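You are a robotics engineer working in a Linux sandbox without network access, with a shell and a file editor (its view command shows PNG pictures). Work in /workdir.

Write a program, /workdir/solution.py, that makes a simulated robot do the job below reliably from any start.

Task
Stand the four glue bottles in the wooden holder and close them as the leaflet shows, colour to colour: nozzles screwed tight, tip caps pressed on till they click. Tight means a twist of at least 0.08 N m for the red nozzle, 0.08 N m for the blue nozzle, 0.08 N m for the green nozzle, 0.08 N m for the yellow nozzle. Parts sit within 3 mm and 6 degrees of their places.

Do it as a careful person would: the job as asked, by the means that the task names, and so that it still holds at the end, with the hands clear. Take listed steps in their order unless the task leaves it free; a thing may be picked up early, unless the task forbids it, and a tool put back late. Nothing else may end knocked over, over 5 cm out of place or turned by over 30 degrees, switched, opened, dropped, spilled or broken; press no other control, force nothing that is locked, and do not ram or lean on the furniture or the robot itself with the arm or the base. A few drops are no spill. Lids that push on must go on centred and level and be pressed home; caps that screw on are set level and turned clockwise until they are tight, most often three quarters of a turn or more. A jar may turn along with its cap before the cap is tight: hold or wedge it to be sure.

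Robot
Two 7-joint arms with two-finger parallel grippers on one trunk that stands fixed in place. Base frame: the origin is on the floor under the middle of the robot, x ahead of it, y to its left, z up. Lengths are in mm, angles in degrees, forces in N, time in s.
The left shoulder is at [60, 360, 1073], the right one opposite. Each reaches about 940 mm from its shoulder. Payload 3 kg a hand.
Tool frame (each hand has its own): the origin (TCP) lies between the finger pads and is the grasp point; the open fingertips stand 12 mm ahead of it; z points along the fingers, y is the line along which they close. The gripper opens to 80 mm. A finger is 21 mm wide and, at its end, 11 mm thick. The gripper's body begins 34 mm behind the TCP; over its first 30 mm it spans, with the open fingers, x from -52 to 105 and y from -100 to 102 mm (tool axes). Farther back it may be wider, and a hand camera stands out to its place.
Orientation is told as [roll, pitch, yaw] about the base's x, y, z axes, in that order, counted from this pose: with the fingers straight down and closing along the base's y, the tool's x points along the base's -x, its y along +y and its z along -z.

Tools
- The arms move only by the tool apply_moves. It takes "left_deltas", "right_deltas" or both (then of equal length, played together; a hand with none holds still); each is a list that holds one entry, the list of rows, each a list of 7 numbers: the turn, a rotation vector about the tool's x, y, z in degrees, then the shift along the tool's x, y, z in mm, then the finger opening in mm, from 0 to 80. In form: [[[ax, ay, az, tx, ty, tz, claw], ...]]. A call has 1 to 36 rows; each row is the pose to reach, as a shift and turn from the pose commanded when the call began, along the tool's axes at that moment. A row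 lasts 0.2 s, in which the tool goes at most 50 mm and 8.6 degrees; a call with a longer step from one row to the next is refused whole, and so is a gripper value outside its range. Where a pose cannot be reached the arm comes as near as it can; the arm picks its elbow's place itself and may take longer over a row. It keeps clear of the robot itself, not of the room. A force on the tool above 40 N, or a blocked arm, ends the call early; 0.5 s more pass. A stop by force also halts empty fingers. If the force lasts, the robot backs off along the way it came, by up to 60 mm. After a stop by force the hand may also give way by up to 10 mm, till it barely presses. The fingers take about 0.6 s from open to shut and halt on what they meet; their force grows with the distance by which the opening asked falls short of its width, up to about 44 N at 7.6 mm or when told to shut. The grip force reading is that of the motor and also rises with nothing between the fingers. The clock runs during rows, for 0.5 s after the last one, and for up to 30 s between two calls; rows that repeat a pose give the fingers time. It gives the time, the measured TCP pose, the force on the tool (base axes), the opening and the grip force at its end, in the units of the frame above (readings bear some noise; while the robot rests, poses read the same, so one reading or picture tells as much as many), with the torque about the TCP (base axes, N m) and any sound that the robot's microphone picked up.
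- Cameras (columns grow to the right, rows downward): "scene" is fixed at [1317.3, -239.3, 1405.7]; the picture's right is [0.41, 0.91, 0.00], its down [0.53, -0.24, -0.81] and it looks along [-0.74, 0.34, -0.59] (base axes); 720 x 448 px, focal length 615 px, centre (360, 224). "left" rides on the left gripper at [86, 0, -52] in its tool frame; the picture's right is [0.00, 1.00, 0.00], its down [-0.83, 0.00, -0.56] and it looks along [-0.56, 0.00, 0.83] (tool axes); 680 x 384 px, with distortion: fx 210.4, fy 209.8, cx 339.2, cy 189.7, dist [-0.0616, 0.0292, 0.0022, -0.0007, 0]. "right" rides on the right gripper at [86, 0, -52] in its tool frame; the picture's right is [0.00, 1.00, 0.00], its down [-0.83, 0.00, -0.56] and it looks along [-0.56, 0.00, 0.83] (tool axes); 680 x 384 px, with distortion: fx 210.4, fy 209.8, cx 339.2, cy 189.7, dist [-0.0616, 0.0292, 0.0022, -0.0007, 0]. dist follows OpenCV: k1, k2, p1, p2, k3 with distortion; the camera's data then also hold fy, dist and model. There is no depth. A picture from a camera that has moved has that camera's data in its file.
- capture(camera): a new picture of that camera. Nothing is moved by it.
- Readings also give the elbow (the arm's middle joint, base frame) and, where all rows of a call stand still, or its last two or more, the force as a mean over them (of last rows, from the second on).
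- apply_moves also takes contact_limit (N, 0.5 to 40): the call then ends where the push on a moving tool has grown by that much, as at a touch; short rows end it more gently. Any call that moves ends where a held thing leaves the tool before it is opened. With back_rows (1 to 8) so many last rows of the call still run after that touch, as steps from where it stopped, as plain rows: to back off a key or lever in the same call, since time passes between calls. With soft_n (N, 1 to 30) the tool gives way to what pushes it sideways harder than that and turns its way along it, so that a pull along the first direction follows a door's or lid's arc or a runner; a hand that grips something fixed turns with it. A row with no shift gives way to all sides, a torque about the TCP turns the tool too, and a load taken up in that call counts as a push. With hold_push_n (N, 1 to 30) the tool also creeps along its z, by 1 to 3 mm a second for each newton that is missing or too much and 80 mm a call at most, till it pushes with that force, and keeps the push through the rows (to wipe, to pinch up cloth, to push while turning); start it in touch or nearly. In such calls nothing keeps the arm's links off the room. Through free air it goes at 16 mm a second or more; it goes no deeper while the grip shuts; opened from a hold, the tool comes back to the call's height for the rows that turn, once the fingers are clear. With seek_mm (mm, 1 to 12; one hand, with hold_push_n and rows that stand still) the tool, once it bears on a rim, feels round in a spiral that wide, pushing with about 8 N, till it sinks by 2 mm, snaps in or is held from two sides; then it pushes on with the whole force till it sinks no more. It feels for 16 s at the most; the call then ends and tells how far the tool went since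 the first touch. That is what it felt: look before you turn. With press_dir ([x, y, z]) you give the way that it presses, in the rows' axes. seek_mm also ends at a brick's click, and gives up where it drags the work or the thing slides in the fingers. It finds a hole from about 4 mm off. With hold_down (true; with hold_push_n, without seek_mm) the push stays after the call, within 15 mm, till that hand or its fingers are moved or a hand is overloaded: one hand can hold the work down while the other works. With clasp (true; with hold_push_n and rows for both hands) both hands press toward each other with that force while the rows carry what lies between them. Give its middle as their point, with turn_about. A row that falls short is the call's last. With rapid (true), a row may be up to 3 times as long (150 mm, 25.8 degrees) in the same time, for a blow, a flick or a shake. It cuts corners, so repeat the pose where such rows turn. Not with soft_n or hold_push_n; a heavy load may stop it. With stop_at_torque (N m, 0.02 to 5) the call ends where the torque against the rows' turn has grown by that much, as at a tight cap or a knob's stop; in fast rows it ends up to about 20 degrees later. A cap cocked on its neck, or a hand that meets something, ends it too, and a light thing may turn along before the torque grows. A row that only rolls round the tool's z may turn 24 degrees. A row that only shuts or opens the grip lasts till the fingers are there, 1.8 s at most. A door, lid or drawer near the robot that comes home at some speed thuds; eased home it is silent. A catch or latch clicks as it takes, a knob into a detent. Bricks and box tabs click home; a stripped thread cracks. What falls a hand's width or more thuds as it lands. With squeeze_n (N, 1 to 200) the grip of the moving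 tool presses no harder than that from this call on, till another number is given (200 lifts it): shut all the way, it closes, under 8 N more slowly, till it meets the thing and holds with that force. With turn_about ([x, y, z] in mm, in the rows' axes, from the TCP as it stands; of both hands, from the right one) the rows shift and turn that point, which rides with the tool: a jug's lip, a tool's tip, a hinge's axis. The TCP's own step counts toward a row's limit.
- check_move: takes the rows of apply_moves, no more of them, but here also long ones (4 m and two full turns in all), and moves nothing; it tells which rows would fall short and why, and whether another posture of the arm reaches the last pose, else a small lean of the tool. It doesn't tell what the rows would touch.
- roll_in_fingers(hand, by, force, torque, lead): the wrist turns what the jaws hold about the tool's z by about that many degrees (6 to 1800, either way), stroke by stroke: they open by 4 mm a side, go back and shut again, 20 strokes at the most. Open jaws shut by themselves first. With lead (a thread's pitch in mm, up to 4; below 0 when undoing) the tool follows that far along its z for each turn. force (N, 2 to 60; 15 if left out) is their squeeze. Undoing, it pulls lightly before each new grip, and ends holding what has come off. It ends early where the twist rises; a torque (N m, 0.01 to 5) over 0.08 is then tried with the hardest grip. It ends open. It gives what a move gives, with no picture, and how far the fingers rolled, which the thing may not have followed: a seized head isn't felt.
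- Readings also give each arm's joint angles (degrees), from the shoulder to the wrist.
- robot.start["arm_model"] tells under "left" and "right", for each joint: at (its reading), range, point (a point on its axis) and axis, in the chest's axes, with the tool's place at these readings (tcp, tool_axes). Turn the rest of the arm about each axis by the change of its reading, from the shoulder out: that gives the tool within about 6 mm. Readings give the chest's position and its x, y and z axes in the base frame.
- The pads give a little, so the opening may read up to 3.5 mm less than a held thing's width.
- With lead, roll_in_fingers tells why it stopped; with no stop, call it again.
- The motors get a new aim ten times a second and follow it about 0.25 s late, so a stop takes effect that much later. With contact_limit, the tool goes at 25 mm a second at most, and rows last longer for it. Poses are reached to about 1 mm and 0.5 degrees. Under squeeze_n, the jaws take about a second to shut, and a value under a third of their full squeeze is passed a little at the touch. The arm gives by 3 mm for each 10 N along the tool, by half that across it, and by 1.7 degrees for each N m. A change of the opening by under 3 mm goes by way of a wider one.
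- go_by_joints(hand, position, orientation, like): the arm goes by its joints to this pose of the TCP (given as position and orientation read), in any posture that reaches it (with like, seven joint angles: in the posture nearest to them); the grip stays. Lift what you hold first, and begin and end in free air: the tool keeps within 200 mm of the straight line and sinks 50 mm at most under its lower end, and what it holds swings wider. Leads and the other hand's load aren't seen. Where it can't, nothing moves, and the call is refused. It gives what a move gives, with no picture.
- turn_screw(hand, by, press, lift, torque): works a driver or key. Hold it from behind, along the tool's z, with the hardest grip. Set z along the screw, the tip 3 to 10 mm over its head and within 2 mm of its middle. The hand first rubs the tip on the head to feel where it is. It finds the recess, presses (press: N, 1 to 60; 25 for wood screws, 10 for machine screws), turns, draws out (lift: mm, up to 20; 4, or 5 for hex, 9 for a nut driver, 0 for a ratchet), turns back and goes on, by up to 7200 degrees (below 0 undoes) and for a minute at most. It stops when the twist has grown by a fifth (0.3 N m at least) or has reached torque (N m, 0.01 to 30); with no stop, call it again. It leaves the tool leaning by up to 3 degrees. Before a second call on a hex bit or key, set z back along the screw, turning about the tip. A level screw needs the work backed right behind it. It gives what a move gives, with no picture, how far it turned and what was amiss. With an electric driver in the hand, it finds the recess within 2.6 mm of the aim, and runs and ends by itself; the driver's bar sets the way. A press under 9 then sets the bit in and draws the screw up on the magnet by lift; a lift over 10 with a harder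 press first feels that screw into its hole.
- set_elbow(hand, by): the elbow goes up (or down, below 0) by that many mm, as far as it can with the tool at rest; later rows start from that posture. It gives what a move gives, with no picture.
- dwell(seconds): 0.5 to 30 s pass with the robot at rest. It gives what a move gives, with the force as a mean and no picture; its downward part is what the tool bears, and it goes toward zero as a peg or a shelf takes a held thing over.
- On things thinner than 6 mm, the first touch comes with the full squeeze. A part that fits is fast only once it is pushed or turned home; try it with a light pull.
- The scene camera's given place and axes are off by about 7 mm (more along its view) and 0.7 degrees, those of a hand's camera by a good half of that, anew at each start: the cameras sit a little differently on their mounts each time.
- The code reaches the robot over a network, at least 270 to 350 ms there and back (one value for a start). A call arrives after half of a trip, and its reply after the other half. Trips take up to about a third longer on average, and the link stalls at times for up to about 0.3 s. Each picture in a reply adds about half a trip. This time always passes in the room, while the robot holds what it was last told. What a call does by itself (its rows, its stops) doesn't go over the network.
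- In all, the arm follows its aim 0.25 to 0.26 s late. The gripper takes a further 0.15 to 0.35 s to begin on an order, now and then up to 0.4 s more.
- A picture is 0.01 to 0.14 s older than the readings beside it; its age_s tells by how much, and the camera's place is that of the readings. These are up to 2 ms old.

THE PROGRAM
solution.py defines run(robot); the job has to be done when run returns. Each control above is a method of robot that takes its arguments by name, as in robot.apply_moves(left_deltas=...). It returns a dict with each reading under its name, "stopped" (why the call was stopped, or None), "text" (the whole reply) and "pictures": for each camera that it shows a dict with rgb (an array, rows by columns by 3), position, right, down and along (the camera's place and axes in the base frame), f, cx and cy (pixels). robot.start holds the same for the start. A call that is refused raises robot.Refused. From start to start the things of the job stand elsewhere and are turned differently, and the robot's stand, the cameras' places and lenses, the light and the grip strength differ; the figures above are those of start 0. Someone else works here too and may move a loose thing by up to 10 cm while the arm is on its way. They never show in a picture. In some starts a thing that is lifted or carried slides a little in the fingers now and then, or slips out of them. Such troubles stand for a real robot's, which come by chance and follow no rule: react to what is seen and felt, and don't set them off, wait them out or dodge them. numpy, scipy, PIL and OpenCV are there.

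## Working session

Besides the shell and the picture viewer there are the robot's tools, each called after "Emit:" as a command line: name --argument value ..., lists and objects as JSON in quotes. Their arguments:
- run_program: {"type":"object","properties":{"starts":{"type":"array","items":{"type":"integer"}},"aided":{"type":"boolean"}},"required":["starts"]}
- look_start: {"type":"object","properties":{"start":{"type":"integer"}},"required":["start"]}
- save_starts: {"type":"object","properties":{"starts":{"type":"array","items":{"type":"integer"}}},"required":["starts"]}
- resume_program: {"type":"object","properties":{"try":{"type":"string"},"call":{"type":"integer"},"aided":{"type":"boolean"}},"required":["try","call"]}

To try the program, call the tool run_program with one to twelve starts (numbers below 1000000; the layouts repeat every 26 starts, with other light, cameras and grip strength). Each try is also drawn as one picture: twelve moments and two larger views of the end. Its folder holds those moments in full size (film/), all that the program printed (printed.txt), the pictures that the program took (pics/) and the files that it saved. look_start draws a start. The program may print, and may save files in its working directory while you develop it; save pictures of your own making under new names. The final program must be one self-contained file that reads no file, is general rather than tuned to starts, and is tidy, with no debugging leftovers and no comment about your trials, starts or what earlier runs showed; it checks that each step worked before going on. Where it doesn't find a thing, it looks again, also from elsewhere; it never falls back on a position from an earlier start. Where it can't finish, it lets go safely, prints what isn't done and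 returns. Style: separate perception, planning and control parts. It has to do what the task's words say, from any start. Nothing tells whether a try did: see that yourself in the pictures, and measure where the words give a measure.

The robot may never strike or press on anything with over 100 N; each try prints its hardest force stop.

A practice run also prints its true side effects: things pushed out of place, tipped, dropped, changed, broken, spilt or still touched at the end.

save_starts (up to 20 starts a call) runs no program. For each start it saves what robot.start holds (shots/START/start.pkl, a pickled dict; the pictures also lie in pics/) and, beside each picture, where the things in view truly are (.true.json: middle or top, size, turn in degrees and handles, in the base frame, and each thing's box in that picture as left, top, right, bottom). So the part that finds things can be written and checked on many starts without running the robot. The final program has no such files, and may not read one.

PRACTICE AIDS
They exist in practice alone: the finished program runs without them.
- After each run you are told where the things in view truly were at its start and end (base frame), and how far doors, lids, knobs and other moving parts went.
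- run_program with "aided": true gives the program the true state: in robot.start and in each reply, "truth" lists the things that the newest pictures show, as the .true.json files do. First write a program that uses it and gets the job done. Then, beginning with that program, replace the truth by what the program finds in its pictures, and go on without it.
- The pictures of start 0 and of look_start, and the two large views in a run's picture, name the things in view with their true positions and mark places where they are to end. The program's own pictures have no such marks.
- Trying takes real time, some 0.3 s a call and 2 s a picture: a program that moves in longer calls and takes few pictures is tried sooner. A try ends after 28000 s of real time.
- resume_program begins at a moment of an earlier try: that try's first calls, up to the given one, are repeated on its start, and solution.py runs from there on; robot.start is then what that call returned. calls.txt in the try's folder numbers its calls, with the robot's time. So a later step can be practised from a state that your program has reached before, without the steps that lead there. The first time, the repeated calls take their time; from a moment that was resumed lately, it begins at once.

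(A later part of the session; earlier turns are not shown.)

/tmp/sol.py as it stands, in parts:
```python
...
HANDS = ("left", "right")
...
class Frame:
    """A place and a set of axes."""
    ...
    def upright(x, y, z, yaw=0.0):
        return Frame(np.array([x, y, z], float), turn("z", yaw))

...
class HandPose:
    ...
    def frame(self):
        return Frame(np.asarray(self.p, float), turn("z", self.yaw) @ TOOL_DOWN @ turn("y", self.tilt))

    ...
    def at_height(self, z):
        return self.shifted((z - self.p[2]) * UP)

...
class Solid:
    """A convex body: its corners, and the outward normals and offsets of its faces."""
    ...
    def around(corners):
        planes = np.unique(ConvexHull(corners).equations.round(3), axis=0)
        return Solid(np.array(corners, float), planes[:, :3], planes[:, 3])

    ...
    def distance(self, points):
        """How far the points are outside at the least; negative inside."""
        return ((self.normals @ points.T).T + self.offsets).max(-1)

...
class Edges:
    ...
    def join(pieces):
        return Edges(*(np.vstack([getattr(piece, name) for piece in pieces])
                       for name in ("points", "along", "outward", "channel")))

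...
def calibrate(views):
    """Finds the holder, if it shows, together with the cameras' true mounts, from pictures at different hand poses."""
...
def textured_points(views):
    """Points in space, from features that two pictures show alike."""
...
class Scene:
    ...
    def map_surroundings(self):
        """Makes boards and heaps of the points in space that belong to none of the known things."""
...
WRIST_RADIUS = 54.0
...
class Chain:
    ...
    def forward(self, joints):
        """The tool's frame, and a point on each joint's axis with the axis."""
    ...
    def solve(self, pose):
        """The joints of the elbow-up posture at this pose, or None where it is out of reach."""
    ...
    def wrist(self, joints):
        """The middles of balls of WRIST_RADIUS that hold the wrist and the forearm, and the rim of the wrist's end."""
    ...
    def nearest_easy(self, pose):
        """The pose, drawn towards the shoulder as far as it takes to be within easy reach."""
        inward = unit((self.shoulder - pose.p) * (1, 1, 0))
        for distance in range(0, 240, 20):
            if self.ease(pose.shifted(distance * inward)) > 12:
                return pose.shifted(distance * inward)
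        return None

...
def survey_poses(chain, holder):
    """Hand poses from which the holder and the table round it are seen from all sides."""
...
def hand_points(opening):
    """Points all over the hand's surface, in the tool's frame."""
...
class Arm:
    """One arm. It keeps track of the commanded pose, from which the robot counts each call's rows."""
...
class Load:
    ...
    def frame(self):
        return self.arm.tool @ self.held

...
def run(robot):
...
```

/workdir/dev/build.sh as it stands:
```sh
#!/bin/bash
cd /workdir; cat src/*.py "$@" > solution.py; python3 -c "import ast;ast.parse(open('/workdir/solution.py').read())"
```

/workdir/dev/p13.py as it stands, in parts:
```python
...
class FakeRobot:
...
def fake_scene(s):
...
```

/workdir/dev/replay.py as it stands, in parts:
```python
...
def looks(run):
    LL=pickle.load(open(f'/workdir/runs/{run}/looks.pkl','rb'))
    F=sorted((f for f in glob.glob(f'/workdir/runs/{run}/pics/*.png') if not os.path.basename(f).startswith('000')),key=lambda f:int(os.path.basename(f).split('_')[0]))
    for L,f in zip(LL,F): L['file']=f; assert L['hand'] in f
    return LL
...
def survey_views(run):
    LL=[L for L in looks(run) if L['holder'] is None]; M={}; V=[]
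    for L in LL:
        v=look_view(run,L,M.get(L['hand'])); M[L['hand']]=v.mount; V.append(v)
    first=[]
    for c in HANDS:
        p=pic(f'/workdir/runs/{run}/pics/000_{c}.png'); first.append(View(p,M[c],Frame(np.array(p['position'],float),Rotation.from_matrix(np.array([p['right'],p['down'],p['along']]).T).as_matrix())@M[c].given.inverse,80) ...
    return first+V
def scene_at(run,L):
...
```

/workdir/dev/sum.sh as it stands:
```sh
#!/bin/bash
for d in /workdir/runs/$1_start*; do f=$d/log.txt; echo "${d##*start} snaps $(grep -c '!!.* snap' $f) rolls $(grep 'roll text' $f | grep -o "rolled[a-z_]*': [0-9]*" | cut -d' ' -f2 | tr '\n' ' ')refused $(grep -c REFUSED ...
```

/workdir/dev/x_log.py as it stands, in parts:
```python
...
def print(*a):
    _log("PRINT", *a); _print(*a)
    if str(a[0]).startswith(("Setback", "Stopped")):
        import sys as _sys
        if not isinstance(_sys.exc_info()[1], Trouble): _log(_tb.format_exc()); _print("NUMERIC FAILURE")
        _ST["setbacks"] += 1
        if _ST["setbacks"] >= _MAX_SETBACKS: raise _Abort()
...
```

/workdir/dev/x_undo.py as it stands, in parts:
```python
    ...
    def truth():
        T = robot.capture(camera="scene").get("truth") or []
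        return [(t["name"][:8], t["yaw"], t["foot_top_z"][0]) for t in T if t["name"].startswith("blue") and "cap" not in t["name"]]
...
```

```bash
cd /workdir/dev && cat > p23.py <<'EOF'
# clearance of the survey moves to the true leaflet and the bottles
from p13 import *
def leaflet(s,H):
    L=truth(s).get('glue bottle leaflet')
    F=Frame.upright(*L['centre'][:2],740,L['yaw']) if L else H.frame@Frame.upright(20,345,0)
    return Solid.around(F([(x,y,z) for x in (-210,210) for y,z in ((-96.5,0),(96.5,0),(96.5,265),(40,265))]))
def one(s):
    S=fake_scene(s); lf=leaflet(s,S.holder); out=[]
    bottles=[x for p in S.parts.values() for x in p.solids]
    for h in HANDS:
        a=Arm(FakeRobot(s),h); ch=a.chain; P=list(survey_poses(ch,S.holder))
        top=ch.nearest_easy(P[0].at_height(ch.aloft)) or P[0].at_height(ch.aloft)
        seq=[ch.rest,top,*P,P[-1].at_height(ch.aloft),ch.rest]
        J=[ch.solve(p) for p in seq]; assert all(j is not None for j in J),(s,h,[j is None for j in J])
        gaps=[];gb=[]
        for j0,j1 in zip(J,J[1:]):
            g=1e9;b=1e9
            for j in np.linspace(j0,j1,15):
                t,pts,_=ch.forward(j); hp=t(hand_points(80.)); w,e=ch.wrist(j)
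                g=min(g,lf.distance(hp).min(),lf.distance(w).min()-WRIST_RADIUS,lf.distance(e).min())
                b=min(b,hp[:,2].min()-846)
            gaps.append(round(g));gb.append(round(b))
        out.append(f"{h[0]} n{len(P)} leaf {min(gaps)}@{np.argmin(gaps)} bottle {min(gb)}@{np.argmin(gb)}")
    return f"{s} "+' | '.join(out)
if __name__=='__main__':
    from multiprocessing import Pool
    for r in Pool(4).imap(one,range(26)): print(r,flush=True)
EOF
time python3 p23.py
```

```text
0 l n6 leaf 236@4 bottle 54@5 | r n6 leaf 220@5 bottle 54@5
1 l n6 leaf 243@4 bottle 54@5 | r n6 leaf 255@5 bottle 54@5
2 l n6 leaf 216@4 bottle 54@5 | r n6 leaf 231@4 bottle 54@5
3 l n6 leaf 220@2 bottle 54@5 | r n6 leaf 212@5 bottle 54@5
4 l n6 leaf 238@4 bottle 54@5 | r n6 leaf 233@5 bottle 54@5
5 l n6 leaf 218@4 bottle 54@5 | r n6 leaf 202@5 bottle 54@5
6 l n6 leaf 220@2 bottle 54@5 | r n6 leaf 218@5 bottle 54@5
7 l n6 leaf 224@2 bottle 54@5 | r n6 leaf 219@5 bottle 54@5
8 l n6 leaf 239@4 bottle 54@5 | r n6 leaf 232@5 bottle 54@5
9 l n6 leaf 236@2 bottle 54@5 | r n6 leaf 219@5 bottle 54@5
10 l n6 leaf 227@4 bottle 54@5 | r n6 leaf 242@5 bottle 54@5
11 l n6 leaf 158@4 bottle 54@5 | r n6 leaf 154@5 bottle 54@5
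12 l n6 leaf 232@2 bottle 54@5 | r n6 leaf 212@5 bottle 54@5
13 l n6 leaf 227@2 bottle 54@5 | r n6 leaf 214@5 bottle 54@5
14 l n6 leaf 226@2 bottle 54@5 | r n6 leaf 210@5 bottle 54@5
15 l n6 leaf 235@2 bottle 54@5 | r n6 leaf 226@5 bottle 54@5
16 l n6 leaf 215@4 bottle 54@5 | r n6 leaf 200@5 bottle 54@5
17 l n6 leaf 240@2 bottle 54@5 | r n6 leaf 227@5 bottle 54@5
18 l n6 leaf 213@4 bottle 54@5 | r n6 leaf 213@5 bottle 54@5
19 l n6 leaf 235@4 bottle 54@5 | r n6 leaf 231@5 bottle 54@5
20 l n6 leaf 217@2 bottle 54@5 | r n6 leaf 213@5 bottle 54@5
21 l n6 leaf 197@4 bottle 54@5 | r n6 leaf 206@5 bottle 54@5
22 l n6 leaf 210@4 bottle 54@5 | r n6 leaf 205@5 bottle 54@5
23 l n6 leaf 220@2 bottle 54@5 | r n6 leaf 219@5 bottle 54@5
24 l n6 leaf 211@4 bottle 54@5 | r n6 leaf 204@5 bottle 54@5
25 l n6 leaf 244@2 bottle 54@5 | r n6 leaf 226@5 bottle 54@5
real	0m20.337s
user	0m37.983s
sys	0m0.745s
```

```bash
cd /workdir/dev && cat > p24.py <<'EOF'
# was the leaflet mapped in the logged runs?
from replay import *
def one(run):
    try:
        s=int(run.split('start')[1]); V=survey_views(run); L=[l for l in looks(run) if l['parts']][0]; S=scene_at(run,L)
        H=calibrate(V); P=textured_points(V); S.unexplained=P[np.linalg.norm(P-H.frame.p,axis=1)<700]; S.map_surroundings()
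        T=truth(s).get('glue bottle leaflet')
        if not T: return f"{run} boards {len(S.boards)} no truth"
        F=Frame.upright(*T['centre'][:2],740,T['yaw'])
        face=F([(x,-96.5+z*.6,z) for x in np.linspace(-210,210,7) for z in (0,130,265)])
        d=np.min([b.distance(face) for b in S.boards],0) if S.boards else np.array([999])
        return f"{run} boards {len(S.boards)} worst {d.max():.0f} n {sum((b.distance(S.unexplained)<5).sum() for b in S.boards)} heaps {len(S.heaps)}"
    except Exception as e: return f"{run} {e!r}"
if __name__=='__main__':
    from multiprocessing import Pool
    R=sorted(os.path.basename(d) for k in sys.argv[1:] for d in glob.glob(f'/workdir/runs/{k}_start*'))
    for r in Pool(3).imap(one,R): print(r,flush=True)
EOF
time python3 p24.py 032 034 036
```

```text
032_start58 boards 1 worst -1 n 465 heaps 3
032_start59 boards 1 worst -1 n 324 heaps 3
032_start60 boards 1 worst -1 n 281 heaps 4
032_start61 boards 1 worst -2 n 448 heaps 2
032_start62 boards 1 worst -1 n 567 heaps 2
032_start63 boards 1 worst -1 n 811 heaps 1
032_start64 boards 1 worst 31 n 203 heaps 1
032_start65 boards 1 worst -2 n 421 heaps 3
032_start66 boards 1 worst -1 n 557 heaps 3
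032_start67 boards 1 worst -1 n 389 heaps 2
034_start68 boards 1 worst -1 n 321 heaps 3
034_start69 boards 1 worst -1 n 391 heaps 3
034_start70 boards 1 worst -2 n 578 heaps 3
034_start71 boards 1 worst -2 n 401 heaps 3
034_start72 boards 0 worst 999 n 0 heaps 3
034_start73 boards 1 worst -2 n 1054 heaps 5
034_start74 boards 2 worst -2 n 674 heaps 1
034_start75 boards 1 worst -2 n 754 heaps 4
034_start76 boards 1 worst -2 n 568 heaps 2
034_start77 boards 1 worst -0 n 251 heaps 3
036_start72 boards 1 worst -1 n 732 heaps 4
036_start78 boards 1 worst -2 n 545 heaps 6
036_start79 boards 1 worst -2 n 573 heaps 1
036_start80 boards 1 worst -1 n 664 heaps 2
036_start81 boards 1 worst -1 n 517 heaps 3
036_start82 boards 2 no truth
036_start83 boards 1 worst -1 n 515 heaps 3
036_start84 boards 1 worst -1 n 357 heaps 2
036_start85 boards 1 worst 2 n 406 heaps 3
036_start86 boards 1 worst -2 n 453 heaps 5
real	3m20.329s
user	6m24.138s
sys	0m7.878s
```

```bash
cd /workdir && dev/build.sh dev/x_log.py && awk 'length>120' src/*.py; df -h /workdir | tail -1
```

```text
/dev/vda        252G  3.7G   78G   5% /
```

Emit:
run_program --starts '[87,88,89,90,91,92,93,94,95,96]'

```text
start 87: the program ran to its end; ended at 856 s after 309 calls; force stops 0; side effects: none; picture: runs/037_start87/film.png
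truly, at the start (base frame, mm): red-labelled glue bottle middle [656.0, 175.0, 793.0], turned 147.0 degrees; blue-labelled glue bottle middle [454.0, 228.0, 793.0], turned 69.0 degrees; green-labelled glue bottle middle [572.0, 157.0, 793.0], turned 125.0 degrees; yellow-labelled glue bottle middle [621.0, 260.0, 793.0], turned 177.0 degrees; red nozzle middle [439.0, -8.0, 757.0], turned -105.0 degrees; red tip cap middle [669.0, -40.0, 752.0], turned 177.0 degrees; blue nozzle middle [718.0, -71.0, 757.0], turned 139.0 degrees; blue tip cap middle [653.0, -89.0, 752.0], turned 106.0 degrees; green nozzle middle [812.0, -71.0, 757.0], turned 58.0 degrees; green tip cap middle [488.0, -94.0, 752.0], turned -133.0 degrees; yellow nozzle middle [539.0, 271.0, 757.0], turned -76.0 degrees; yellow tip cap middle [492.0, -13.0, 752.0], turned 94.0 degrees; glue bottle leaflet middle [611.0, 420.0, 873.0], turned 2.0 degrees; white pouch bundle middle [885.0, -55.0, 748.0], turned 3.0 degrees
truly, at the end (base frame, mm): red-labelled glue bottle middle [519.0, 60.0, 801.0], turned 91.0 degrees; blue-labelled glue bottle middle [583.0, 60.0, 801.0], turned 90.0 degrees; green-labelled glue bottle middle [647.0, 60.0, 801.0], turned 90.0 degrees; yellow-labelled glue bottle middle [712.0, 60.0, 801.0], turned 90.0 degrees; red nozzle middle [519.0, 60.0, 861.0], turned -105.0 degrees; red tip cap middle [519.0, 60.0, 871.0], turned 177.0 degrees; blue nozzle middle [583.0, 60.0, 861.0], turned 169.0 degrees; blue tip cap middle [583.0, 60.0, 871.0], turned 108.0 degrees; green nozzle middle [647.0, 60.0, 861.0], turned 58.0 degrees; green tip cap middle [647.0, 60.0, 871.0], turned -130.0 degrees; yellow nozzle middle [712.0, 60.0, 861.0], turned -44.0 degrees; yellow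 tip cap middle [712.0, 60.0, 871.0], turned 96.0 degrees
All four bottles stand closed in the holder.

start 88: the program ran to its end; ended at 1004 s after 378 calls; force stops 0; side effects: none; picture: runs/037_start88/film.png
truly, at the start (base frame, mm): red-labelled glue bottle middle [720.0, -48.0, 793.0], turned -36.0 degrees; blue-labelled glue bottle middle [573.0, 133.0, 793.0], turned 116.0 degrees; green-labelled glue bottle middle [808.0, -94.0, 793.0], turned -113.0 degrees; yellow-labelled glue bottle middle [685.0, 78.0, 793.0], turned -48.0 degrees; red nozzle middle [361.0, -117.0, 757.0], turned 176.0 degrees; red tip cap middle [561.0, -214.0, 752.0], turned 24.0 degrees; blue nozzle middle [633.0, -267.0, 757.0], turned 64.0 degrees; blue tip cap middle [630.0, 30.0, 752.0], turned 132.0 degrees; green nozzle middle [489.0, 103.0, 757.0], turned 67.0 degrees; green tip cap middle [363.0, -47.0, 752.0], turned 70.0 degrees; yellow nozzle middle [483.0, -192.0, 757.0], turned -28.0 degrees; yellow tip cap middle [490.0, -135.0, 752.0], turned 15.0 degrees; white pouch bundle middle [693.0, -346.0, 748.0], turned -42.0 degrees; yellow pouch bundle middle [788.0, -251.0, 748.0], turned -49.0 degrees; glue bottle leaflet middle [863.0, 150.0, 873.0], turned -48.0 degrees
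truly, at the end (base frame, mm): red-labelled glue bottle middle [516.0, -7.0, 801.0], turned -135.0 degrees; blue-labelled glue bottle middle [561.0, -52.0, 801.0], turned 46.0 degrees; green-labelled glue bottle middle [606.0, -97.0, 801.0], turned -133.0 degrees; yellow-labelled glue bottle middle [651.0, -143.0, 801.0], turned 45.0 degrees; red nozzle middle [516.0, -7.0, 861.0], turned -169.0 degrees; red tip cap middle [516.0, -7.0, 871.0], turned 10.0 degrees; blue nozzle middle [561.0, -52.0, 861.0], turned 81.0 degrees; blue tip cap middle [561.0, -52.0, 871.0], turned 113.0 degrees; green nozzle middle [606.0, -97.0, 861.0], turned 65.0 degrees; green tip cap middle [606.0, -97.0, 871.0], turned 57.0 degrees; yellow nozzle middle [651.0, -143.0, 861.0], turned -41.0 degrees; yellow tip cap middle [651.0, -143.0, 871.0], turned 0.0 degrees
Setback: the right hand did not arrive (stopped (right hand): the held thing left the tool; the commanded pose is now the measured one).
Setback: the fingers did not close on the blue tip cap.
All four bottles stand closed in the holder.

start 89: the program ran to its end; ended at 867 s after 317 calls; force stops 0; side effects: none; picture: runs/037_start89/film.png
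truly, at the start (base frame, mm): red-labelled glue bottle middle [803.0, 30.0, 793.0], turned -172.0 degrees; blue-labelled glue bottle middle [807.0, 156.0, 793.0], turned 103.0 degrees; green-labelled glue bottle middle [602.0, 187.0, 793.0], turned 170.0 degrees; yellow-labelled glue bottle middle [525.0, -32.0, 793.0], turned 6.0 degrees; red nozzle middle [689.0, -99.0, 757.0], turned 156.0 degrees; red tip cap middle [695.0, 161.0, 752.0], turned -9.0 degrees; blue nozzle middle [770.0, -90.0, 757.0], turned 39.0 degrees; blue tip cap middle [557.0, -104.0, 752.0], turned 67.0 degrees; green nozzle middle [445.0, -54.0, 757.0], turned -35.0 degrees; green tip cap middle [507.0, 134.0, 752.0], turned 103.0 degrees; yellow nozzle middle [417.0, 171.0, 757.0], turned -51.0 degrees; yellow tip cap middle [465.0, -131.0, 752.0], turned 103.0 degrees; glue bottle leaflet middle [621.0, 343.0, 873.0], turned -6.0 degrees; white pouch bundle middle [885.0, -55.0, 748.0], turned 3.0 degrees
truly, at the end (base frame, mm): red-labelled glue bottle middle [519.0, 59.0, 801.0], turned 89.0 degrees; blue-labelled glue bottle middle [583.0, 60.0, 801.0], turned 91.0 degrees; green-labelled glue bottle middle [647.0, 61.0, 801.0], turned -90.0 degrees; yellow-labelled glue bottle middle [710.0, 60.0, 801.0], turned 90.0 degrees; red nozzle middle [519.0, 59.0, 861.0], turned 171.0 degrees; red tip cap middle [519.0, 59.0, 871.0], turned -10.0 degrees; blue nozzle middle [583.0, 60.0, 861.0], turned 41.0 degrees; blue tip cap middle [583.0, 60.0, 871.0], turned 68.0 degrees; green nozzle middle [647.0, 61.0, 861.0], turned -48.0 degrees; green tip cap middle [647.0, 61.0, 871.0], turned 103.0 degrees; yellow nozzle middle [710.0, 60.0, 861.0], turned -48.0 degrees; yellow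 tip cap middle [710.0, 60.0, 871.0], turned 103.0 degrees
All four bottles stand closed in the holder.

start 90: the program ran to its end; ended at 897 s after 322 calls; force stops 0; side effects: none; picture: runs/037_start90/film.png
truly, at the start (base frame, mm): red-labelled glue bottle middle [845.0, 259.0, 793.0], turned 49.0 degrees; blue-labelled glue bottle middle [505.0, 196.0, 793.0], turned 33.0 degrees; green-labelled glue bottle middle [686.0, 263.0, 793.0], turned -37.0 degrees; yellow-labelled glue bottle middle [829.0, 177.0, 793.0], turned 100.0 degrees; red nozzle middle [833.0, -37.0, 757.0], turned -10.0 degrees; red tip cap middle [723.0, 150.0, 752.0], turned 102.0 degrees; blue nozzle middle [561.0, -125.0, 757.0], turned 122.0 degrees; blue tip cap middle [618.0, -115.0, 752.0], turned 141.0 degrees; green nozzle middle [536.0, -70.0, 757.0], turned -23.0 degrees; green tip cap middle [681.0, -116.0, 752.0], turned 92.0 degrees; yellow nozzle middle [616.0, 264.0, 757.0], turned 39.0 degrees; yellow tip cap middle [742.0, -107.0, 752.0], turned 25.0 degrees; glue bottle leaflet middle [740.0, 417.0, 873.0], turned 0.0 degrees
truly, at the end (base frame, mm): red-labelled glue bottle middle [569.0, 61.0, 801.0], turned 91.0 degrees; blue-labelled glue bottle middle [633.0, 60.0, 801.0], turned 91.0 degrees; green-labelled glue bottle middle [697.0, 61.0, 801.0], turned -90.0 degrees; yellow-labelled glue bottle middle [762.0, 60.0, 801.0], turned 90.0 degrees; red nozzle middle [569.0, 61.0, 861.0], turned 20.0 degrees; red tip cap middle [569.0, 61.0, 871.0], turned 104.0 degrees; blue nozzle middle [633.0, 60.0, 861.0], turned 108.0 degrees; blue tip cap middle [633.0, 60.0, 871.0], turned 144.0 degrees; green nozzle middle [697.0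, 61.0, 861.0], turned -10.0 degrees; green tip cap middle [697.0, 61.0, 871.0], turned 92.0 degrees; yellow nozzle middle [762.0, 60.0, 861.0], turned 24.0 degrees; yellow tip cap middle [762.0, 60.0, 871.0], turned 53.0 degrees
All four bottles stand closed in the holder.

start 91: the program ran to its end; ended at 808 s after 293 calls; force stops 0; side effects: none; picture: runs/037_start91/film.png
truly, at the start (base frame, mm): red-labelled glue bottle middle [580.0, 180.0, 793.0], turned 116.0 degrees; blue-labelled glue bottle middle [471.0, 222.0, 793.0], turned 162.0 degrees; green-labelled glue bottle middle [767.0, -45.0, 793.0], turned -75.0 degrees; yellow-labelled glue bottle middle [571.0, -83.0, 793.0], turned 22.0 degrees; red nozzle middle [508.0, -11.0, 757.0], turned -35.0 degrees; red tip cap middle [684.0, 153.0, 752.0], turned 41.0 degrees; blue nozzle middle [642.0, 209.0, 757.0], turned 38.0 degrees; blue tip cap middle [753.0, 106.0, 752.0], turned 47.0 degrees; green nozzle middle [669.0, -81.0, 757.0], turned -44.0 degrees; green tip cap middle [407.0, -64.0, 752.0], turned -82.0 degrees; yellow nozzle middle [469.0, 148.0, 757.0], turned 159.0 degrees; yellow tip cap middle [381.0, -19.0, 752.0], turned 152.0 degrees; glue bottle leaflet middle [563.0, 416.0, 873.0], turned 3.0 degrees; white pouch bundle middle [835.0, -55.0, 748.0], turned 3.0 degrees
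truly, at the end (base frame, mm): red-labelled glue bottle middle [469.0, 60.0, 801.0], turned 91.0 degrees; blue-labelled glue bottle middle [534.0, 61.0, 801.0], turned 90.0 degrees; green-labelled glue bottle middle [597.0, 60.0, 801.0], turned -88.0 degrees; yellow-labelled glue bottle middle [661.0, 59.0, 801.0], turned 91.0 degrees; red nozzle middle [469.0, 60.0, 861.0], turned -4.0 degrees; red tip cap middle [469.0, 60.0, 871.0], turned 26.0 degrees; blue nozzle middle [534.0, 61.0, 861.0], turned 8.0 degrees; blue tip cap middle [534.0, 61.0, 871.0], turned 50.0 degrees; green nozzle middle [597.0, 60.0, 861.0], turned -41.0 degrees; green tip cap middle [597.0, 60.0, 871.0], turned -79.0 degrees; yellow nozzle middle [661.0, 59.0, 861.0], turned 145.0 degrees; yellow tip cap middle [661.0, 59.0, 871.0], turned 157.0 degrees
All four bottles stand closed in the holder.

start 92: the program ran to its end; ended at 856 s after 300 calls; force stops 0; side effects: none; picture: runs/037_start92/film.png
truly, at the start (base frame, mm): red-labelled glue bottle middle [578.0, 240.0, 793.0], turned 28.0 degrees; blue-labelled glue bottle middle [486.0, 194.0, 793.0], turned 54.0 degrees; green-labelled glue bottle middle [746.0, 191.0, 793.0], turned -136.0 degrees; yellow-labelled glue bottle middle [650.0, -75.0, 793.0], turned -80.0 degrees; red nozzle middle [435.0, 131.0, 757.0], turned 178.0 degrees; red tip cap middle [770.0, -62.0, 752.0], turned 32.0 degrees; blue nozzle middle [538.0, -112.0, 757.0], turned -138.0 degrees; blue tip cap middle [809.0, -88.0, 752.0], turned -83.0 degrees; green nozzle middle [715.0, -90.0, 757.0], turned 7.0 degrees; green tip cap middle [464.0, -18.0, 752.0], turned -110.0 degrees; yellow nozzle middle [619.0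, 169.0, 757.0], turned 79.0 degrees; yellow tip cap middle [528.0, -38.0, 752.0], turned 39.0 degrees; glue bottle leaflet middle [615.0, 404.0, 873.0], turned 0.0 degrees; pink pouch bundle middle [885.0, 215.0, 748.0], turned 2.0 degrees; yellow pouch bundle middle [885.0, 80.0, 748.0], turned -4.0 degrees
truly, at the end (base frame, mm): red-labelled glue bottle middle [519.0, 61.0, 801.0], turned -90.0 degrees; blue-labelled glue bottle middle [583.0, 60.0, 801.0], turned 91.0 degrees; green-labelled glue bottle middle [647.0, 61.0, 801.0], turned -90.0 degrees; yellow-labelled glue bottle middle [711.0, 60.0, 801.0], turned -88.0 degrees; red nozzle middle [519.0, 61.0, 861.0], turned 178.0 degrees; red tip cap middle [519.0, 61.0, 871.0], turned 35.0 degrees; blue nozzle middle [583.0, 60.0, 861.0], turned -137.0 degrees; blue tip cap middle [583.0, 60.0, 871.0], turned -97.0 degrees; green nozzle middle [647.0, 61.0, 861.0], turned 9.0 degrees; green tip cap middle [647.0, 61.0, 871.0], turned -113.0 degrees; yellow nozzle middle [711.0, 60.0, 861.0], turned 52.0 degrees; yellow tip cap middle [711.0, 60.0, 871.0], turned 40.0 degrees
All four bottles stand closed in the holder.

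start 93: the program ran to its end; ended at 844 s after 309 calls; force stops 0; side effects: none; picture: runs/037_start93/film.png
truly, at the start (base frame, mm): red-labelled glue bottle middle [480.0, 363.0, 793.0], turned 131.0 degrees; blue-labelled glue bottle middle [419.0, 280.0, 793.0], turned 163.0 degrees; green-labelled glue bottle middle [533.0, 271.0, 793.0], turned -177.0 degrees; yellow-labelled glue bottle middle [361.0, -7.0, 793.0], turned -61.0 degrees; red nozzle middle [718.0, 342.0, 757.0], turned 46.0 degrees; red tip cap middle [714.0, 80.0, 752.0], turned 133.0 degrees; blue nozzle middle [581.0, 35.0, 757.0], turned -160.0 degrees; blue tip cap middle [360.0, 63.0, 752.0], turned 75.0 degrees; green nozzle middle [506.0, 31.0, 757.0], turned 108.0 degrees; green tip cap middle [650.0, 293.0, 752.0], turned -1.0 degrees; yellow nozzle middle [341.0, 270.0, 757.0], turned 66.0 degrees; yellow tip cap middle [338.0, 110.0, 752.0], turned -132.0 degrees; glue bottle leaflet middle [508.0, 519.0, 873.0], turned 3.0 degrees; white pouch bundle middle [785.0, 45.0, 748.0], turned 3.0 degrees; yellow pouch bundle middle [785.0, 180.0, 748.0], turned -4.0 degrees
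truly, at the end (base frame, mm): red-labelled glue bottle middle [419.0, 160.0, 801.0], turned 92.0 degrees; blue-labelled glue bottle middle [483.0, 160.0, 801.0], turned 92.0 degrees; green-labelled glue bottle middle [547.0, 160.0, 801.0], turned -89.0 degrees; yellow-labelled glue bottle middle [611.0, 160.0, 801.0], turned -88.0 degrees; red nozzle middle [419.0, 160.0, 861.0], turned 33.0 degrees; red tip cap middle [419.0, 160.0, 871.0], turned 135.0 degrees; blue nozzle middle [483.0, 160.0, 861.0], turned -157.0 degrees; blue tip cap middle [483.0, 160.0, 871.0], turned 51.0 degrees; green nozzle middle [547.0, 160.0, 861.0], turned 110.0 degrees; green tip cap middle [547.0, 160.0, 871.0], turned 5.0 degrees; yellow nozzle middle [611.0, 160.0, 861.0], turned 68.0 degrees; yellow tip cap middle [611.0, 160.0, 871.0], turned -130.0 degrees
All four bottles stand closed in the holder.

start 94: the program ran to its end; ended at 1907 s after 757 calls; force stops 0; side effects: pouch bundle was pushed out of place; picture: runs/037_start94/film.png
truly, at the start (base frame, mm): red-labelled glue bottle middle [718.0, -57.0, 793.0], turned -95.0 degrees; blue-labelled glue bottle middle [733.0, 130.0, 793.0], turned 148.0 degrees; green-labelled glue bottle middle [635.0, 251.0, 793.0], turned -178.0 degrees; yellow-labelled glue bottle middle [854.0, 132.0, 793.0], turned 44.0 degrees; red nozzle middle [510.0, 134.0, 757.0], turned -128.0 degrees; red tip cap middle [647.0, -41.0, 752.0], turned -82.0 degrees; blue nozzle middle [577.0, 145.0, 757.0], turned 166.0 degrees; blue tip cap middle [562.0, -13.0, 752.0], turned 14.0 degrees; green nozzle middle [630.0, -103.0, 757.0], turned -155.0 degrees; green tip cap middle [506.0, -63.0, 752.0],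 turned -10.0 degrees; yellow nozzle middle [833.0, -28.0, 757.0], turned -85.0 degrees; yellow tip cap middle [702.0, -1.0, 752.0], turned -15.0 degrees; glue bottle leaflet middle [713.0, 401.0, 873.0], turned -2.0 degrees
truly, at the end (base frame, mm): red-labelled glue bottle middle [569.0, 60.0, 801.0], turned -89.0 degrees; blue-labelled glue bottle middle [633.0, 60.0, 801.0], turned 91.0 degrees; green-labelled glue bottle middle [697.0, 60.0, 801.0], turned -88.0 degrees; yellow-labelled glue bottle middle [951.0, 111.0, 755.0], turned -95.0 degrees; red nozzle middle [569.0, 60.0, 861.0], turned -111.0 degrees; red tip cap middle [569.0, 60.0, 871.0], turned -71.0 degrees; blue nozzle middle [633.0, 60.0, 861.0], turned 152.0 degrees; blue tip cap middle [633.0, 60.0, 871.0], turned 15.0 degrees; green nozzle middle [697.0, 60.0, 861.0], turned -123.0 degrees; green tip cap middle [697.0, 60.0, 871.0], turned -23.0 degrees; yellow nozzle middle [833.0, -28.0, 757.0], turned -85.0 degrees; yellow tip cap middle [702.0, -1.0, 752.0], turned -15.0 degrees
Setback: the left hand did not arrive (stopped (left hand): the held thing left the tool; the commanded pose is now the measured one).
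Setback: there is no way to grasp the yellow bottle.
Setback: there is no way to grasp the yellow bottle.
Setback: there is no way to grasp the yellow bottle.
Setback: there is no way to grasp the yellow bottle.
Setback: there is no way to grasp the yellow bottle.
Setback: there is no way to grasp the yellow bottle.
Setback: there is no way to grasp the yellow bottle.
Not done: yellow bottle, yellow nozzle, yellow tip cap.

start 95: the program ran to its end; ended at 875 s after 329 calls; force stops 0; side effects: none; picture: runs/037_start95/film.png
truly, at the start (base frame, mm): red-labelled glue bottle middle [499.0, -77.0, 793.0], turned -65.0 degrees; blue-labelled glue bottle middle [418.0, 154.0, 793.0], turned 131.0 degrees; green-labelled glue bottle middle [595.0, 263.0, 793.0], turned -175.0 degrees; yellow-labelled glue bottle middle [730.0, 183.0, 793.0], turned -43.0 degrees; red nozzle middle [714.0, -102.0, 757.0], turned 177.0 degrees; red tip cap middle [757.0, 91.0, 752.0], turned 55.0 degrees; blue nozzle middle [603.0, 150.0, 757.0], turned 144.0 degrees; blue tip cap middle [408.0, -16.0, 752.0], turned -156.0 degrees; green nozzle middle [428.0, -65.0, 757.0], turned -24.0 degrees; green tip cap middle [560.0, -19.0, 752.0], turned 178.0 degrees; yellow nozzle middle [641.0, 205.0, 757.0], turned -9.0 degrees; yellow tip cap middle [380.0, -92.0, 752.0], turned -141.0 degrees; glue bottle leaflet middle [590.0, 428.0, 873.0], turned 1.0 degrees; pink pouch bundle middle [835.0, 215.0, 748.0], turned 2.0 degrees; white pouch bundle middle [835.0, -55.0, 748.0], turned 3.0 degrees; yellow pouch bundle middle [835.0, 80.0, 748.0], turned -4.0 degrees
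truly, at the end (base frame, mm): red-labelled glue bottle middle [469.0, 60.0, 801.0], turned -89.0 degrees; blue-labelled glue bottle middle [533.0, 60.0, 801.0], turned 91.0 degrees; green-labelled glue bottle middle [597.0, 59.0, 801.0], turned 90.0 degrees; yellow-labelled glue bottle middle [661.0, 59.0, 801.0], turned -89.0 degrees; red nozzle middle [469.0, 60.0, 861.0], turned 177.0 degrees; red tip cap middle [469.0, 60.0, 871.0], turned 41.0 degrees; blue nozzle middle [533.0, 60.0, 861.0], turned 117.0 degrees; blue tip cap middle [533.0, 60.0, 871.0], turned -171.0 degrees; green nozzle middle [597.0, 59.0, 861.0], turned -52.0 degrees; green tip cap middle [597.0, 59.0, 871.0], turned 178.0 degrees; yellow nozzle middle [661.0, 59.0, 861.0], turned 22.0 degrees; yellow tip cap middle [661.0, 59.0, 871.0], turned -142.0 degrees
All four bottles stand closed in the holder.

start 96: the program ran to its end; ended at 881 s after 316 calls; force stops 0; side effects: none; picture: runs/037_start96/film.png
truly, at the start (base frame, mm): red-labelled glue bottle middle [584.0, 299.0, 793.0], turned 18.0 degrees; blue-labelled glue bottle middle [450.0, 270.0, 793.0], turned -152.0 degrees; green-labelled glue bottle middle [736.0, 249.0, 793.0], turned 51.0 degrees; yellow-labelled glue bottle middle [382.0, 126.0, 793.0], turned -123.0 degrees; red nozzle middle [468.0, -2.0, 757.0], turned -165.0 degrees; red tip cap middle [674.0, 52.0, 752.0], turned 172.0 degrees; blue nozzle middle [745.0, 326.0, 757.0], turned 157.0 degrees; blue tip cap middle [387.0, -25.0, 752.0], turned 146.0 degrees; green nozzle middle [578.0, -5.0, 757.0], turned -65.0 degrees; green tip cap middle [749.0, 27.0, 752.0], turned -44.0 degrees; yellow nozzle middle [529.0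, 236.0, 757.0], turned -34.0 degrees; yellow tip cap middle [520.0, 80.0, 752.0], turned 134.0 degrees; glue bottle leaflet middle [627.0, 499.0, 873.0], turned -4.0 degrees; pink pouch bundle middle [835.0, 315.0, 748.0], turned 2.0 degrees; white pouch bundle middle [835.0, 45.0, 748.0], turned 3.0 degrees; yellow pouch bundle middle [835.0, 180.0, 748.0], turned -4.0 degrees
truly, at the end (base frame, mm): red-labelled glue bottle middle [469.0, 160.0, 801.0], turned -90.0 degrees; blue-labelled glue bottle middle [533.0, 159.0, 801.0], turned -90.0 degrees; green-labelled glue bottle middle [597.0, 160.0, 801.0], turned 91.0 degrees; yellow-labelled glue bottle middle [662.0, 160.0, 801.0], turned -90.0 degrees; red nozzle middle [469.0, 160.0, 861.0], turned -165.0 degrees; red tip cap middle [469.0, 160.0, 871.0], turned 172.0 degrees; blue nozzle middle [533.0, 159.0, 861.0], turned 157.0 degrees; blue tip cap middle [533.0, 159.0, 871.0], turned 145.0 degrees; green nozzle middle [597.0, 160.0, 861.0], turned -50.0 degrees; green tip cap middle [597.0, 160.0, 871.0], turned -43.0 degrees; yellow nozzle middle [662.0, 160.0, 861.0], turned -64.0 degrees; yellow tip cap middle [662.0, 160.0, 871.0], turned 119.0 degrees
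All four bottles stand closed in the holder.
```

```bash
cd /workdir && dev/sum.sh 037; grep -n "PRINT\|thud\| > \(assemble\|seek\|drag\|move_aside\)\|dragging\|took" runs/037_start94/log.txt | cut -c1-200 | head -90
```

```text
87 snaps 4 rolls 731 721 736 711 refused 0 pressabove 0 finds 12 aside 0 seeks 0 thud 0 crack 0 other 0
88 snaps 4 rolls 731 731 731 711 refused 0 pressabove 1 finds 12 aside 0 seeks 3 thud 1 crack 0 other 0
89 snaps 4 rolls 673 721 711 711 refused 0 pressabove 0 finds 12 aside 0 seeks 0 thud 0 crack 0 other 0
90 snaps 4 rolls 721 711 736 736 refused 0 pressabove 0 finds 12 aside 0 seeks 0 thud 0 crack 0 other 0
91 snaps 4 rolls 672 673 731 721 refused 0 pressabove 0 finds 12 aside 0 seeks 0 thud 0 crack 0 other 0
92 snaps 4 rolls 731 731 711 711 refused 0 pressabove 0 finds 12 aside 0 seeks 0 thud 0 crack 0 other 0
93 snaps 4 rolls 721 721 711 736 refused 0 pressabove 0 finds 12 aside 0 seeks 0 thud 0 crack 0 other 0
94 snaps 3 rolls 731 721 721 refused 2 pressabove 0 finds 12 aside 0 seeks 7 thud 1 crack 0 other 0
95 snaps 4 rolls 672 731 730 714 refused 0 pressabove 0 finds 13 aside 0 seeks 0 thud 0 crack 0 other 0
96 snaps 4 rolls 714 672 730 721 refused 0 pressabove 0 finds 12 aside 0 seeks 0 thud 0 crack 0 other 0
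50:#31 > assemble red bottle t=52.0
57:#38    took red bottle M 0.1 right GH[718.2 -57.2 825.7]y85t0.0w30 seat F[569.   59.7 747.7]y90l0.0
68:#49 > assemble blue bottle t=116.8
75:#58    took blue bottle M 2.8 left GH[733.1 129.5 825.7]y-32t0.0w30 seat F[633.   59.7 747.7]y90l0.0
86:#68 > assemble green bottle t=156.2
93:#76    took green bottle M 2.6 left GH[635.7 250.5 825.7]y182t0.0w30 seat F[697.   59.6 747.7]y90l0.0
104:#86 > assemble yellow bottle t=193.3
111:#94    took yellow bottle M 4.2 left GH[853.9 132.2 825.7]y224t30.0w30 seat F[761.   59.5 747.7]y90l0.0
115:#98    !! go_by_joints t 218.9 thud stopped (left hand): the held thing left the tool; the commanded pose is now the measured one
116:#98 PRINT Setback: the left hand did not arrive (stopped (left hand): the held thing left the tool; the commanded pose is now the measured one).
119:#101 > seek yellow bottle t=223.8
141:#114    dragging -> None  [3.5s]
142:#114    dragging -> None  [4.4s]
143:#114 > assemble yellow bottle t=247.8
144:#114    took yellow bottle None
145:#114 PRINT Setback: there is no way to grasp the yellow bottle.
147:#116 > seek yellow bottle t=268.9
310:#213    dragging -> None  [5.0s]
311:#213    dragging -> None  [5.0s]
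312:#213 > assemble yellow bottle t=484.2
313:#213    took yellow bottle None
314:#213 PRINT Setback: there is no way to grasp the yellow bottle.
316:#215 > seek yellow bottle t=509.1
479:#312    dragging -> None  [5.0s]
480:#312    dragging -> None  [5.0s]
481:#312 > assemble yellow bottle t=728.2
482:#312    took yellow bottle None
483:#312 PRINT Setback: there is no way to grasp the yellow bottle.
485:#314 > seek yellow bottle t=752.5
504:#327    dragging -> None  [4.6s]
505:#327    dragging -> None  [4.3s]
506:#327 > assemble yellow bottle t=776.4
507:#327    took yellow bottle None
508:#327 PRINT Setback: there is no way to grasp the yellow bottle.
510:#329 > seek yellow bottle t=798.3
672:#426    dragging -> None  [4.6s]
673:#426    dragging -> None  [4.6s]
674:#426 > assemble yellow bottle t=1009.0
675:#426    took yellow bottle None
676:#426 PRINT Setback: there is no way to grasp the yellow bottle.
678:#428 > seek yellow bottle t=1031.6
843:#525    dragging -> None  [4.7s]
844:#525    dragging -> None  [5.3s]
845:#525 > assemble yellow bottle t=1244.5
846:#525    took yellow bottle None
847:#525 PRINT Setback: there is no way to grasp the yellow bottle.
849:#527 > seek yellow bottle t=1268.5
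970:#596    dragging -> None  [4.2s]
971:#596    dragging -> None  [3.2s]
972:#596 > assemble yellow bottle t=1420.0
973:#596    took yellow bottle None
974:#596 PRINT Setback: there is no way to grasp the yellow bottle.
976:#598 > assemble red nozzle t=1441.9
983:#606    took red nozzle M 1.1 left GH[509.7 134.1 756.2]y-45t0.0w29 seat F[569.   59.7 849.7]y91l0.0
1006:#625 > assemble blue nozzle t=1545.7
1013:#633    took blue nozzle M 1.4 left GH[577.3 145.1 756.2]y255t-15.0w29 seat F[633.5  61.1 849.7]y89l0.0
1036:#654 > assemble green nozzle t=1654.2
1043:#662    took green nozzle M 0.2 left GH[ 630.1 -103.1  756.2]y-90t0.0w29 seat F[697.   60.3 849.7]y90l0.0
1066:#680 > assemble red tip cap t=1754.6
1073:#690    took red tip cap M 0.9 right GH[647.  -41.2 755.7]y90t0.0w16 seat F[569.4  59.9 859.4]y90l0.0
1090:#704 > assemble blue tip cap t=1802.7
1097:#712    took blue tip cap M 2.5 right GH[562.  -12.5 756.7]y90t-22.5w16 seat F[633.5  59.4 859.5]y92l0.0
1114:#726 > assemble green tip cap t=1844.3
1121:#735    took green tip cap M 0.8 left GH[506.2 -62.9 755.7]y15t0.0w16 seat F[697.   59.4 859.4]y92l0.0
1153:#755 PRINT Not done: yellow bottle, yellow nozzle, yellow tip cap.
```

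View /workdir/runs/037_start94/film.png

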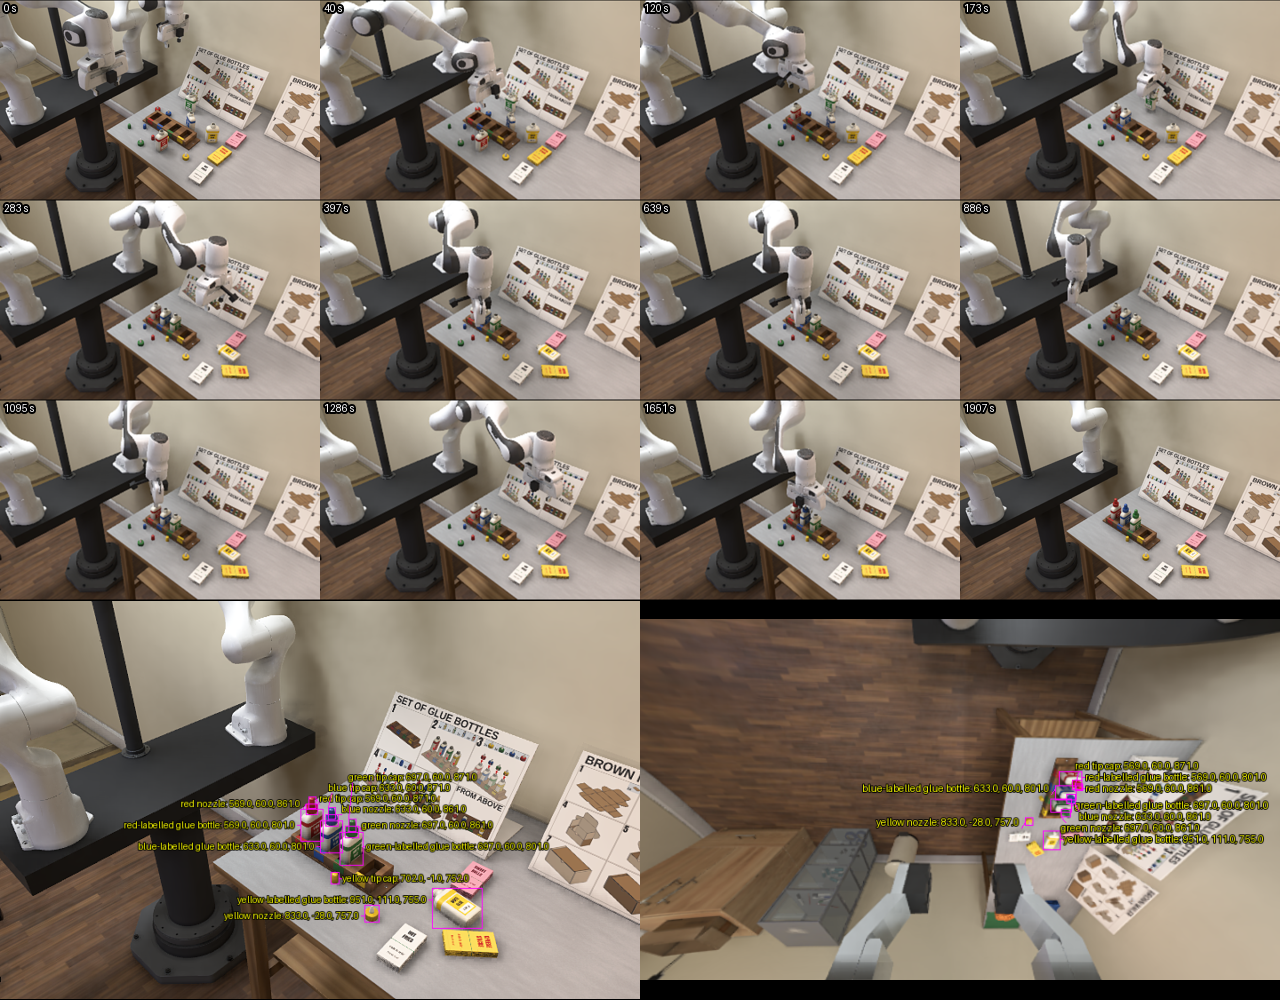

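```bash
cd /workdir && sed -n '104,146p' runs/037_start94/log.txt | cut -c1-220; sed -n '92,102p' runs/037_start94/calls.txt; echo; grep -n "PRINT\|thud\| > \(assemble\|seek\|drag\|move_aside\|press\|put_down\)\|dragging\|took" runs/037_start88/log.txt | cut -c1-200 | tail -32
```

```text
#86 > assemble yellow bottle t=193.3
#90    look left [854.7 132.  869.8] q [ 21.  62.  -1.  56. -33.  53. -98.]
#90    refit yellow bottle F[853.9 132.2 739.7]y44l0.0 4.0 -> fit F[853.8 132.2 739.7]y44l0.0 a0.70 n108  
#90 > grip left yellow bottle GH[853.9 132.2 825.7]y224t30.0w30 t=200.2
#91    settle H[853.9 132.2 862.7]y224t30.0 1.20 -> None | [854.2 132.3 862.9] F[-0.1  0.8  0.6] op45.4 gf0.1   
#92    lower 825.7 3.0 5.0 -> False | [853.6 131.7 826.3] F[-0.5  0.3 -0.8] op45.4 gf0.1   
#93    jaws 0.00 -> None | [853.6 131.8 826.2] F[-0.2  0.4 -0.2] op29.2 gf29.6   
#94    took yellow bottle M 4.2 left GH[853.9 132.2 825.7]y224t30.0w30 seat F[761.   59.5 747.7]y90l0.0
#94 > set_on t=209.0
#95    !! REFUSED go_by_joints {'hand': 'left', 'position': [760.7060563950422, 60.074112447139015, 985.3316949282807], 'orientation': [0.0, 30.000151150484207, 89.95655492608726], 'like': [17.699137496299333, 39.1772575
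#95    !! REFUSED go_by_joints {'hand': 'left', 'position': [799.6858271817041, 94.69773124793474, 966.6625438651163], 'orientation': [-0.7430007574325428, -7.561710600467675, -24.864637141729382], 'like': [19.1995687481
#98    !! go_by_joints t 218.9 thud stopped (left hand): the held thing left the tool; the commanded pose is now the measured one
#98 PRINT Setback: the left hand did not arrive (stopped (left hand): the held thing left the tool; the commanded pose is now the measured one).
#98 > recover t=218.9
#100    jaws 45.0 -> None | [772.2  69.8 974. ] F[-0.6 -0.3  0.2] op45.2 gf0.0   
#101 > seek yellow bottle t=223.8
#104    look left [707.2 102.9 939.4] q [20. 36.  2. 84. -1. 64.  0.]
#108    look left [812.5  73.9 929.3] q [  19.   57.    3.   52.   -4.   66. -169.]
#111    look left [798.5 147.3 949.5] q [ 17.  49.   0.  62.  -6.  69. -87.]
#114    look left [738.   11.7 929.2] q [27. 49. -1. 65.  6. 67. 82.]
#114    refit red bottle F[569.   59.7 747.7]y91l0.0 1.20 -> fit F[569.8  59.9 747.7]y90l0.0 a0.75 n367  
#114    refit blue bottle F[633.5  61.1 747.7]y89l0.0 1.20 -> fit F[633.8  60.6 747.7]y90l0.0 a0.74 n339  
#114    refit green bottle F[697.   60.3 747.7]y90l0.0 1.20 -> fit F[696.8  59.9 747.7]y90l0.0 a0.71 n452  
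#114    refit yellow bottle F[761.   59.5 747.7]y90l0.0 1.20 0.00 -> fit F[762.   62.6 747.7]y85l0.0 a0.12 n430  
#114    is_seated yellow bottle -> False  
#114    find_on_seat yellow bottle -> False  
#114    refit yellow bottle F[989.9  71.3 739.7]y-44l0.0 4.0 0.00 0.00 -> fit F[986.9  72.1 739.7]y-45l0.0 a0.19 n294  
#114    refit yellow bottle F[962.4  53.1 739.7]y168l0.0 4.0 0.00 0.00 -> fit F[954.9  56.8 739.7]y169l0.0 a0.14 n375  
#114    refit yellow bottle F[988.9  57.5 739.7]y47l0.0 4.0 0.00 0.00 -> fit F[993.4  55.5 739.7]y50l0.0 a0.14 n398  
#114    refit yellow bottle F[972.5  51.5 739.7]y21l0.0 4.0 0.00 0.00 -> fit F[979.   48.5 739.7]y18l0.0 a0.12 n377  
#114    refit yellow bottle F[939.3 117.7 739.7]y173l0.0 4.0 0.00 0.00 -> fit F[938.6 117.3 739.7]y-179l0.0 a0.16 n501  
#114    refit yellow bottle F[1001.8  118.2  749. ]y-88l86.0 4.0 6.0 12.0 -> fit F[1003.3  106.   755.6]y-95l90.1 a0.83 n495  
#114    best_pose yellow bottle [777.   75.5 941.9] 280.0 -> (0.97,F[1003.3  106.   755.6]y-95l90.1)  [3.8s]
#114    refit yellow nozzle F[833.7 -28.7 739.7]y-17l0.0 1.00 -> fit F[833.3 -27.8 739.7]y-17l0.0 a0.79 n117  
#114    refit red tip cap F[647.  -41.2 739.7]y22l0.0 1.00 -> fit F[647.2 -40.9 739.7]y22l0.0 a0.88 n67  
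#114    refit blue tip cap F[562.  -12.5 739.7]y-9l0.0 1.00 -> fit F[562.6 -12.4 739.7]y-9l0.0 a0.75 n68  
#114    refit yellow tip cap F[701.8  -1.  739.7]y18l0.0 1.00 -> fit F[701.6  -0.6 739.7]y18l0.0 a0.85 n55  
#114    dragging -> None  [3.5s]
#114    dragging -> None  [4.4s]
#114 > assemble yellow bottle t=247.8
#114    took yellow bottle None
#114 PRINT Setback: there is no way to grasp the yellow bottle.
#114 > recover t=247.8
92 205.7 s apply_moves
93 207.5 s apply_moves
94 209.0 s apply_moves
95 211.1 s apply_moves
96 213.9 s go_by_joints
97 216.2 s go_by_joints
98 218.9 s go_by_joints
99 220.3 s apply_moves
100 222.0 s apply_moves
101 223.8 s apply_moves
102 226.4 s go_by_joints

92:#74    took green bottle M 2.3 right GH[808.5 -94.1 826.1]y67t-7.5w30 seat F[605.8 -96.8 748.1]y45l0.0
94:#76    !! go_by_joints t 173.3 thud stopped (right hand): the held thing left the tool; the commanded pose is now the measured one
95:#76 PRINT Setback: the right hand did not arrive (stopped (right hand): the held thing left the tool; the commanded pose is now the measured one).
98:#79 > seek green bottle t=178.1
113:#92 > assemble yellow bottle t=201.2
120:#100    took yellow bottle M 0.2 right GH[685.7  77.7 826.1]y-48t0.0w30 seat F[ 651.1 -142.1  748.1]y45l0.0
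131:#110 > assemble green bottle t=240.5
138:#118    took green bottle M 3.4 right GH[798.1 -90.4 818.1]y-26t0.0w57 seat F[605.8 -96.8 748.1]y45l0.0
149:#128 > assemble red nozzle t=276.1
156:#137    took red nozzle M 0.8 left GH[ 360.4 -117.2  756.6]y0t0.0w29 seat F[516.4  -6.4 850.1]y46l0.0
179:#157 > assemble blue nozzle t=388.2
186:#166    took blue nozzle M 0.8 right GH[ 633.  -267.4  756.6]y-60t0.0w29 seat F[561.4 -51.5 850.1]y45l0.0
209:#185 > assemble green nozzle t=499.8
216:#193    took green nozzle M 0.2 right GH[489.3 103.6 756.6]y135t0.0w29 seat F[606.5 -97.3 850.1]y45l0.0
239:#212 > assemble yellow nozzle t=604.5
246:#221    took yellow nozzle M 0.6 left GH[ 482.6 -191.9  756.6]y30t0.0w29 seat F[ 651.1 -142.2  850.1]y45l0.0
269:#241 > assemble red tip cap t=718.4
276:#249    took red tip cap M 0.5 left GH[ 560.5 -214.6  756.1]y30t0.0w16 seat F[515.2  -6.6 860.5]y52l0.0
293:#260 > assemble blue tip cap t=758.4
301:#268    took blue tip cap M 0.4 left GH[630.3  29.7 756.1]y225t0.0w16 seat F[560.7 -52.3 860.7]y44l0.0
302:#268 PRINT Setback: the fingers did not close on the blue tip cap.
304:#270 > seek blue tip cap t=781.8
320:#284 > assemble green tip cap t=808.5
327:#292    took green tip cap M 1.1 left GH[362.8 -46.9 756.1]y-30t7.5w16 seat F[606.3 -96.4 860.4]y46l0.0
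344:#306 > assemble yellow tip cap t=857.6
351:#314    took yellow tip cap M 0.5 left GH[ 489.3 -134.7  756.1]y30t0.0w16 seat F[ 650.7 -142.1  860.4]y45l0.0
368:#324 > assemble blue tip cap t=893.7
375:#332    took blue tip cap M 0.3 left GH[706.6  85.6 756.1]y30t0.0w16 seat F[560.4 -51.9 860.3]y46l0.0
411:#352 > seek red tip cap t=947.6
425:#366 > assemble red tip cap t=976.9
426:#366 > press_from_above red tip cap t=976.9
441:#378 PRINT All four bottles stand closed in the holder.
```

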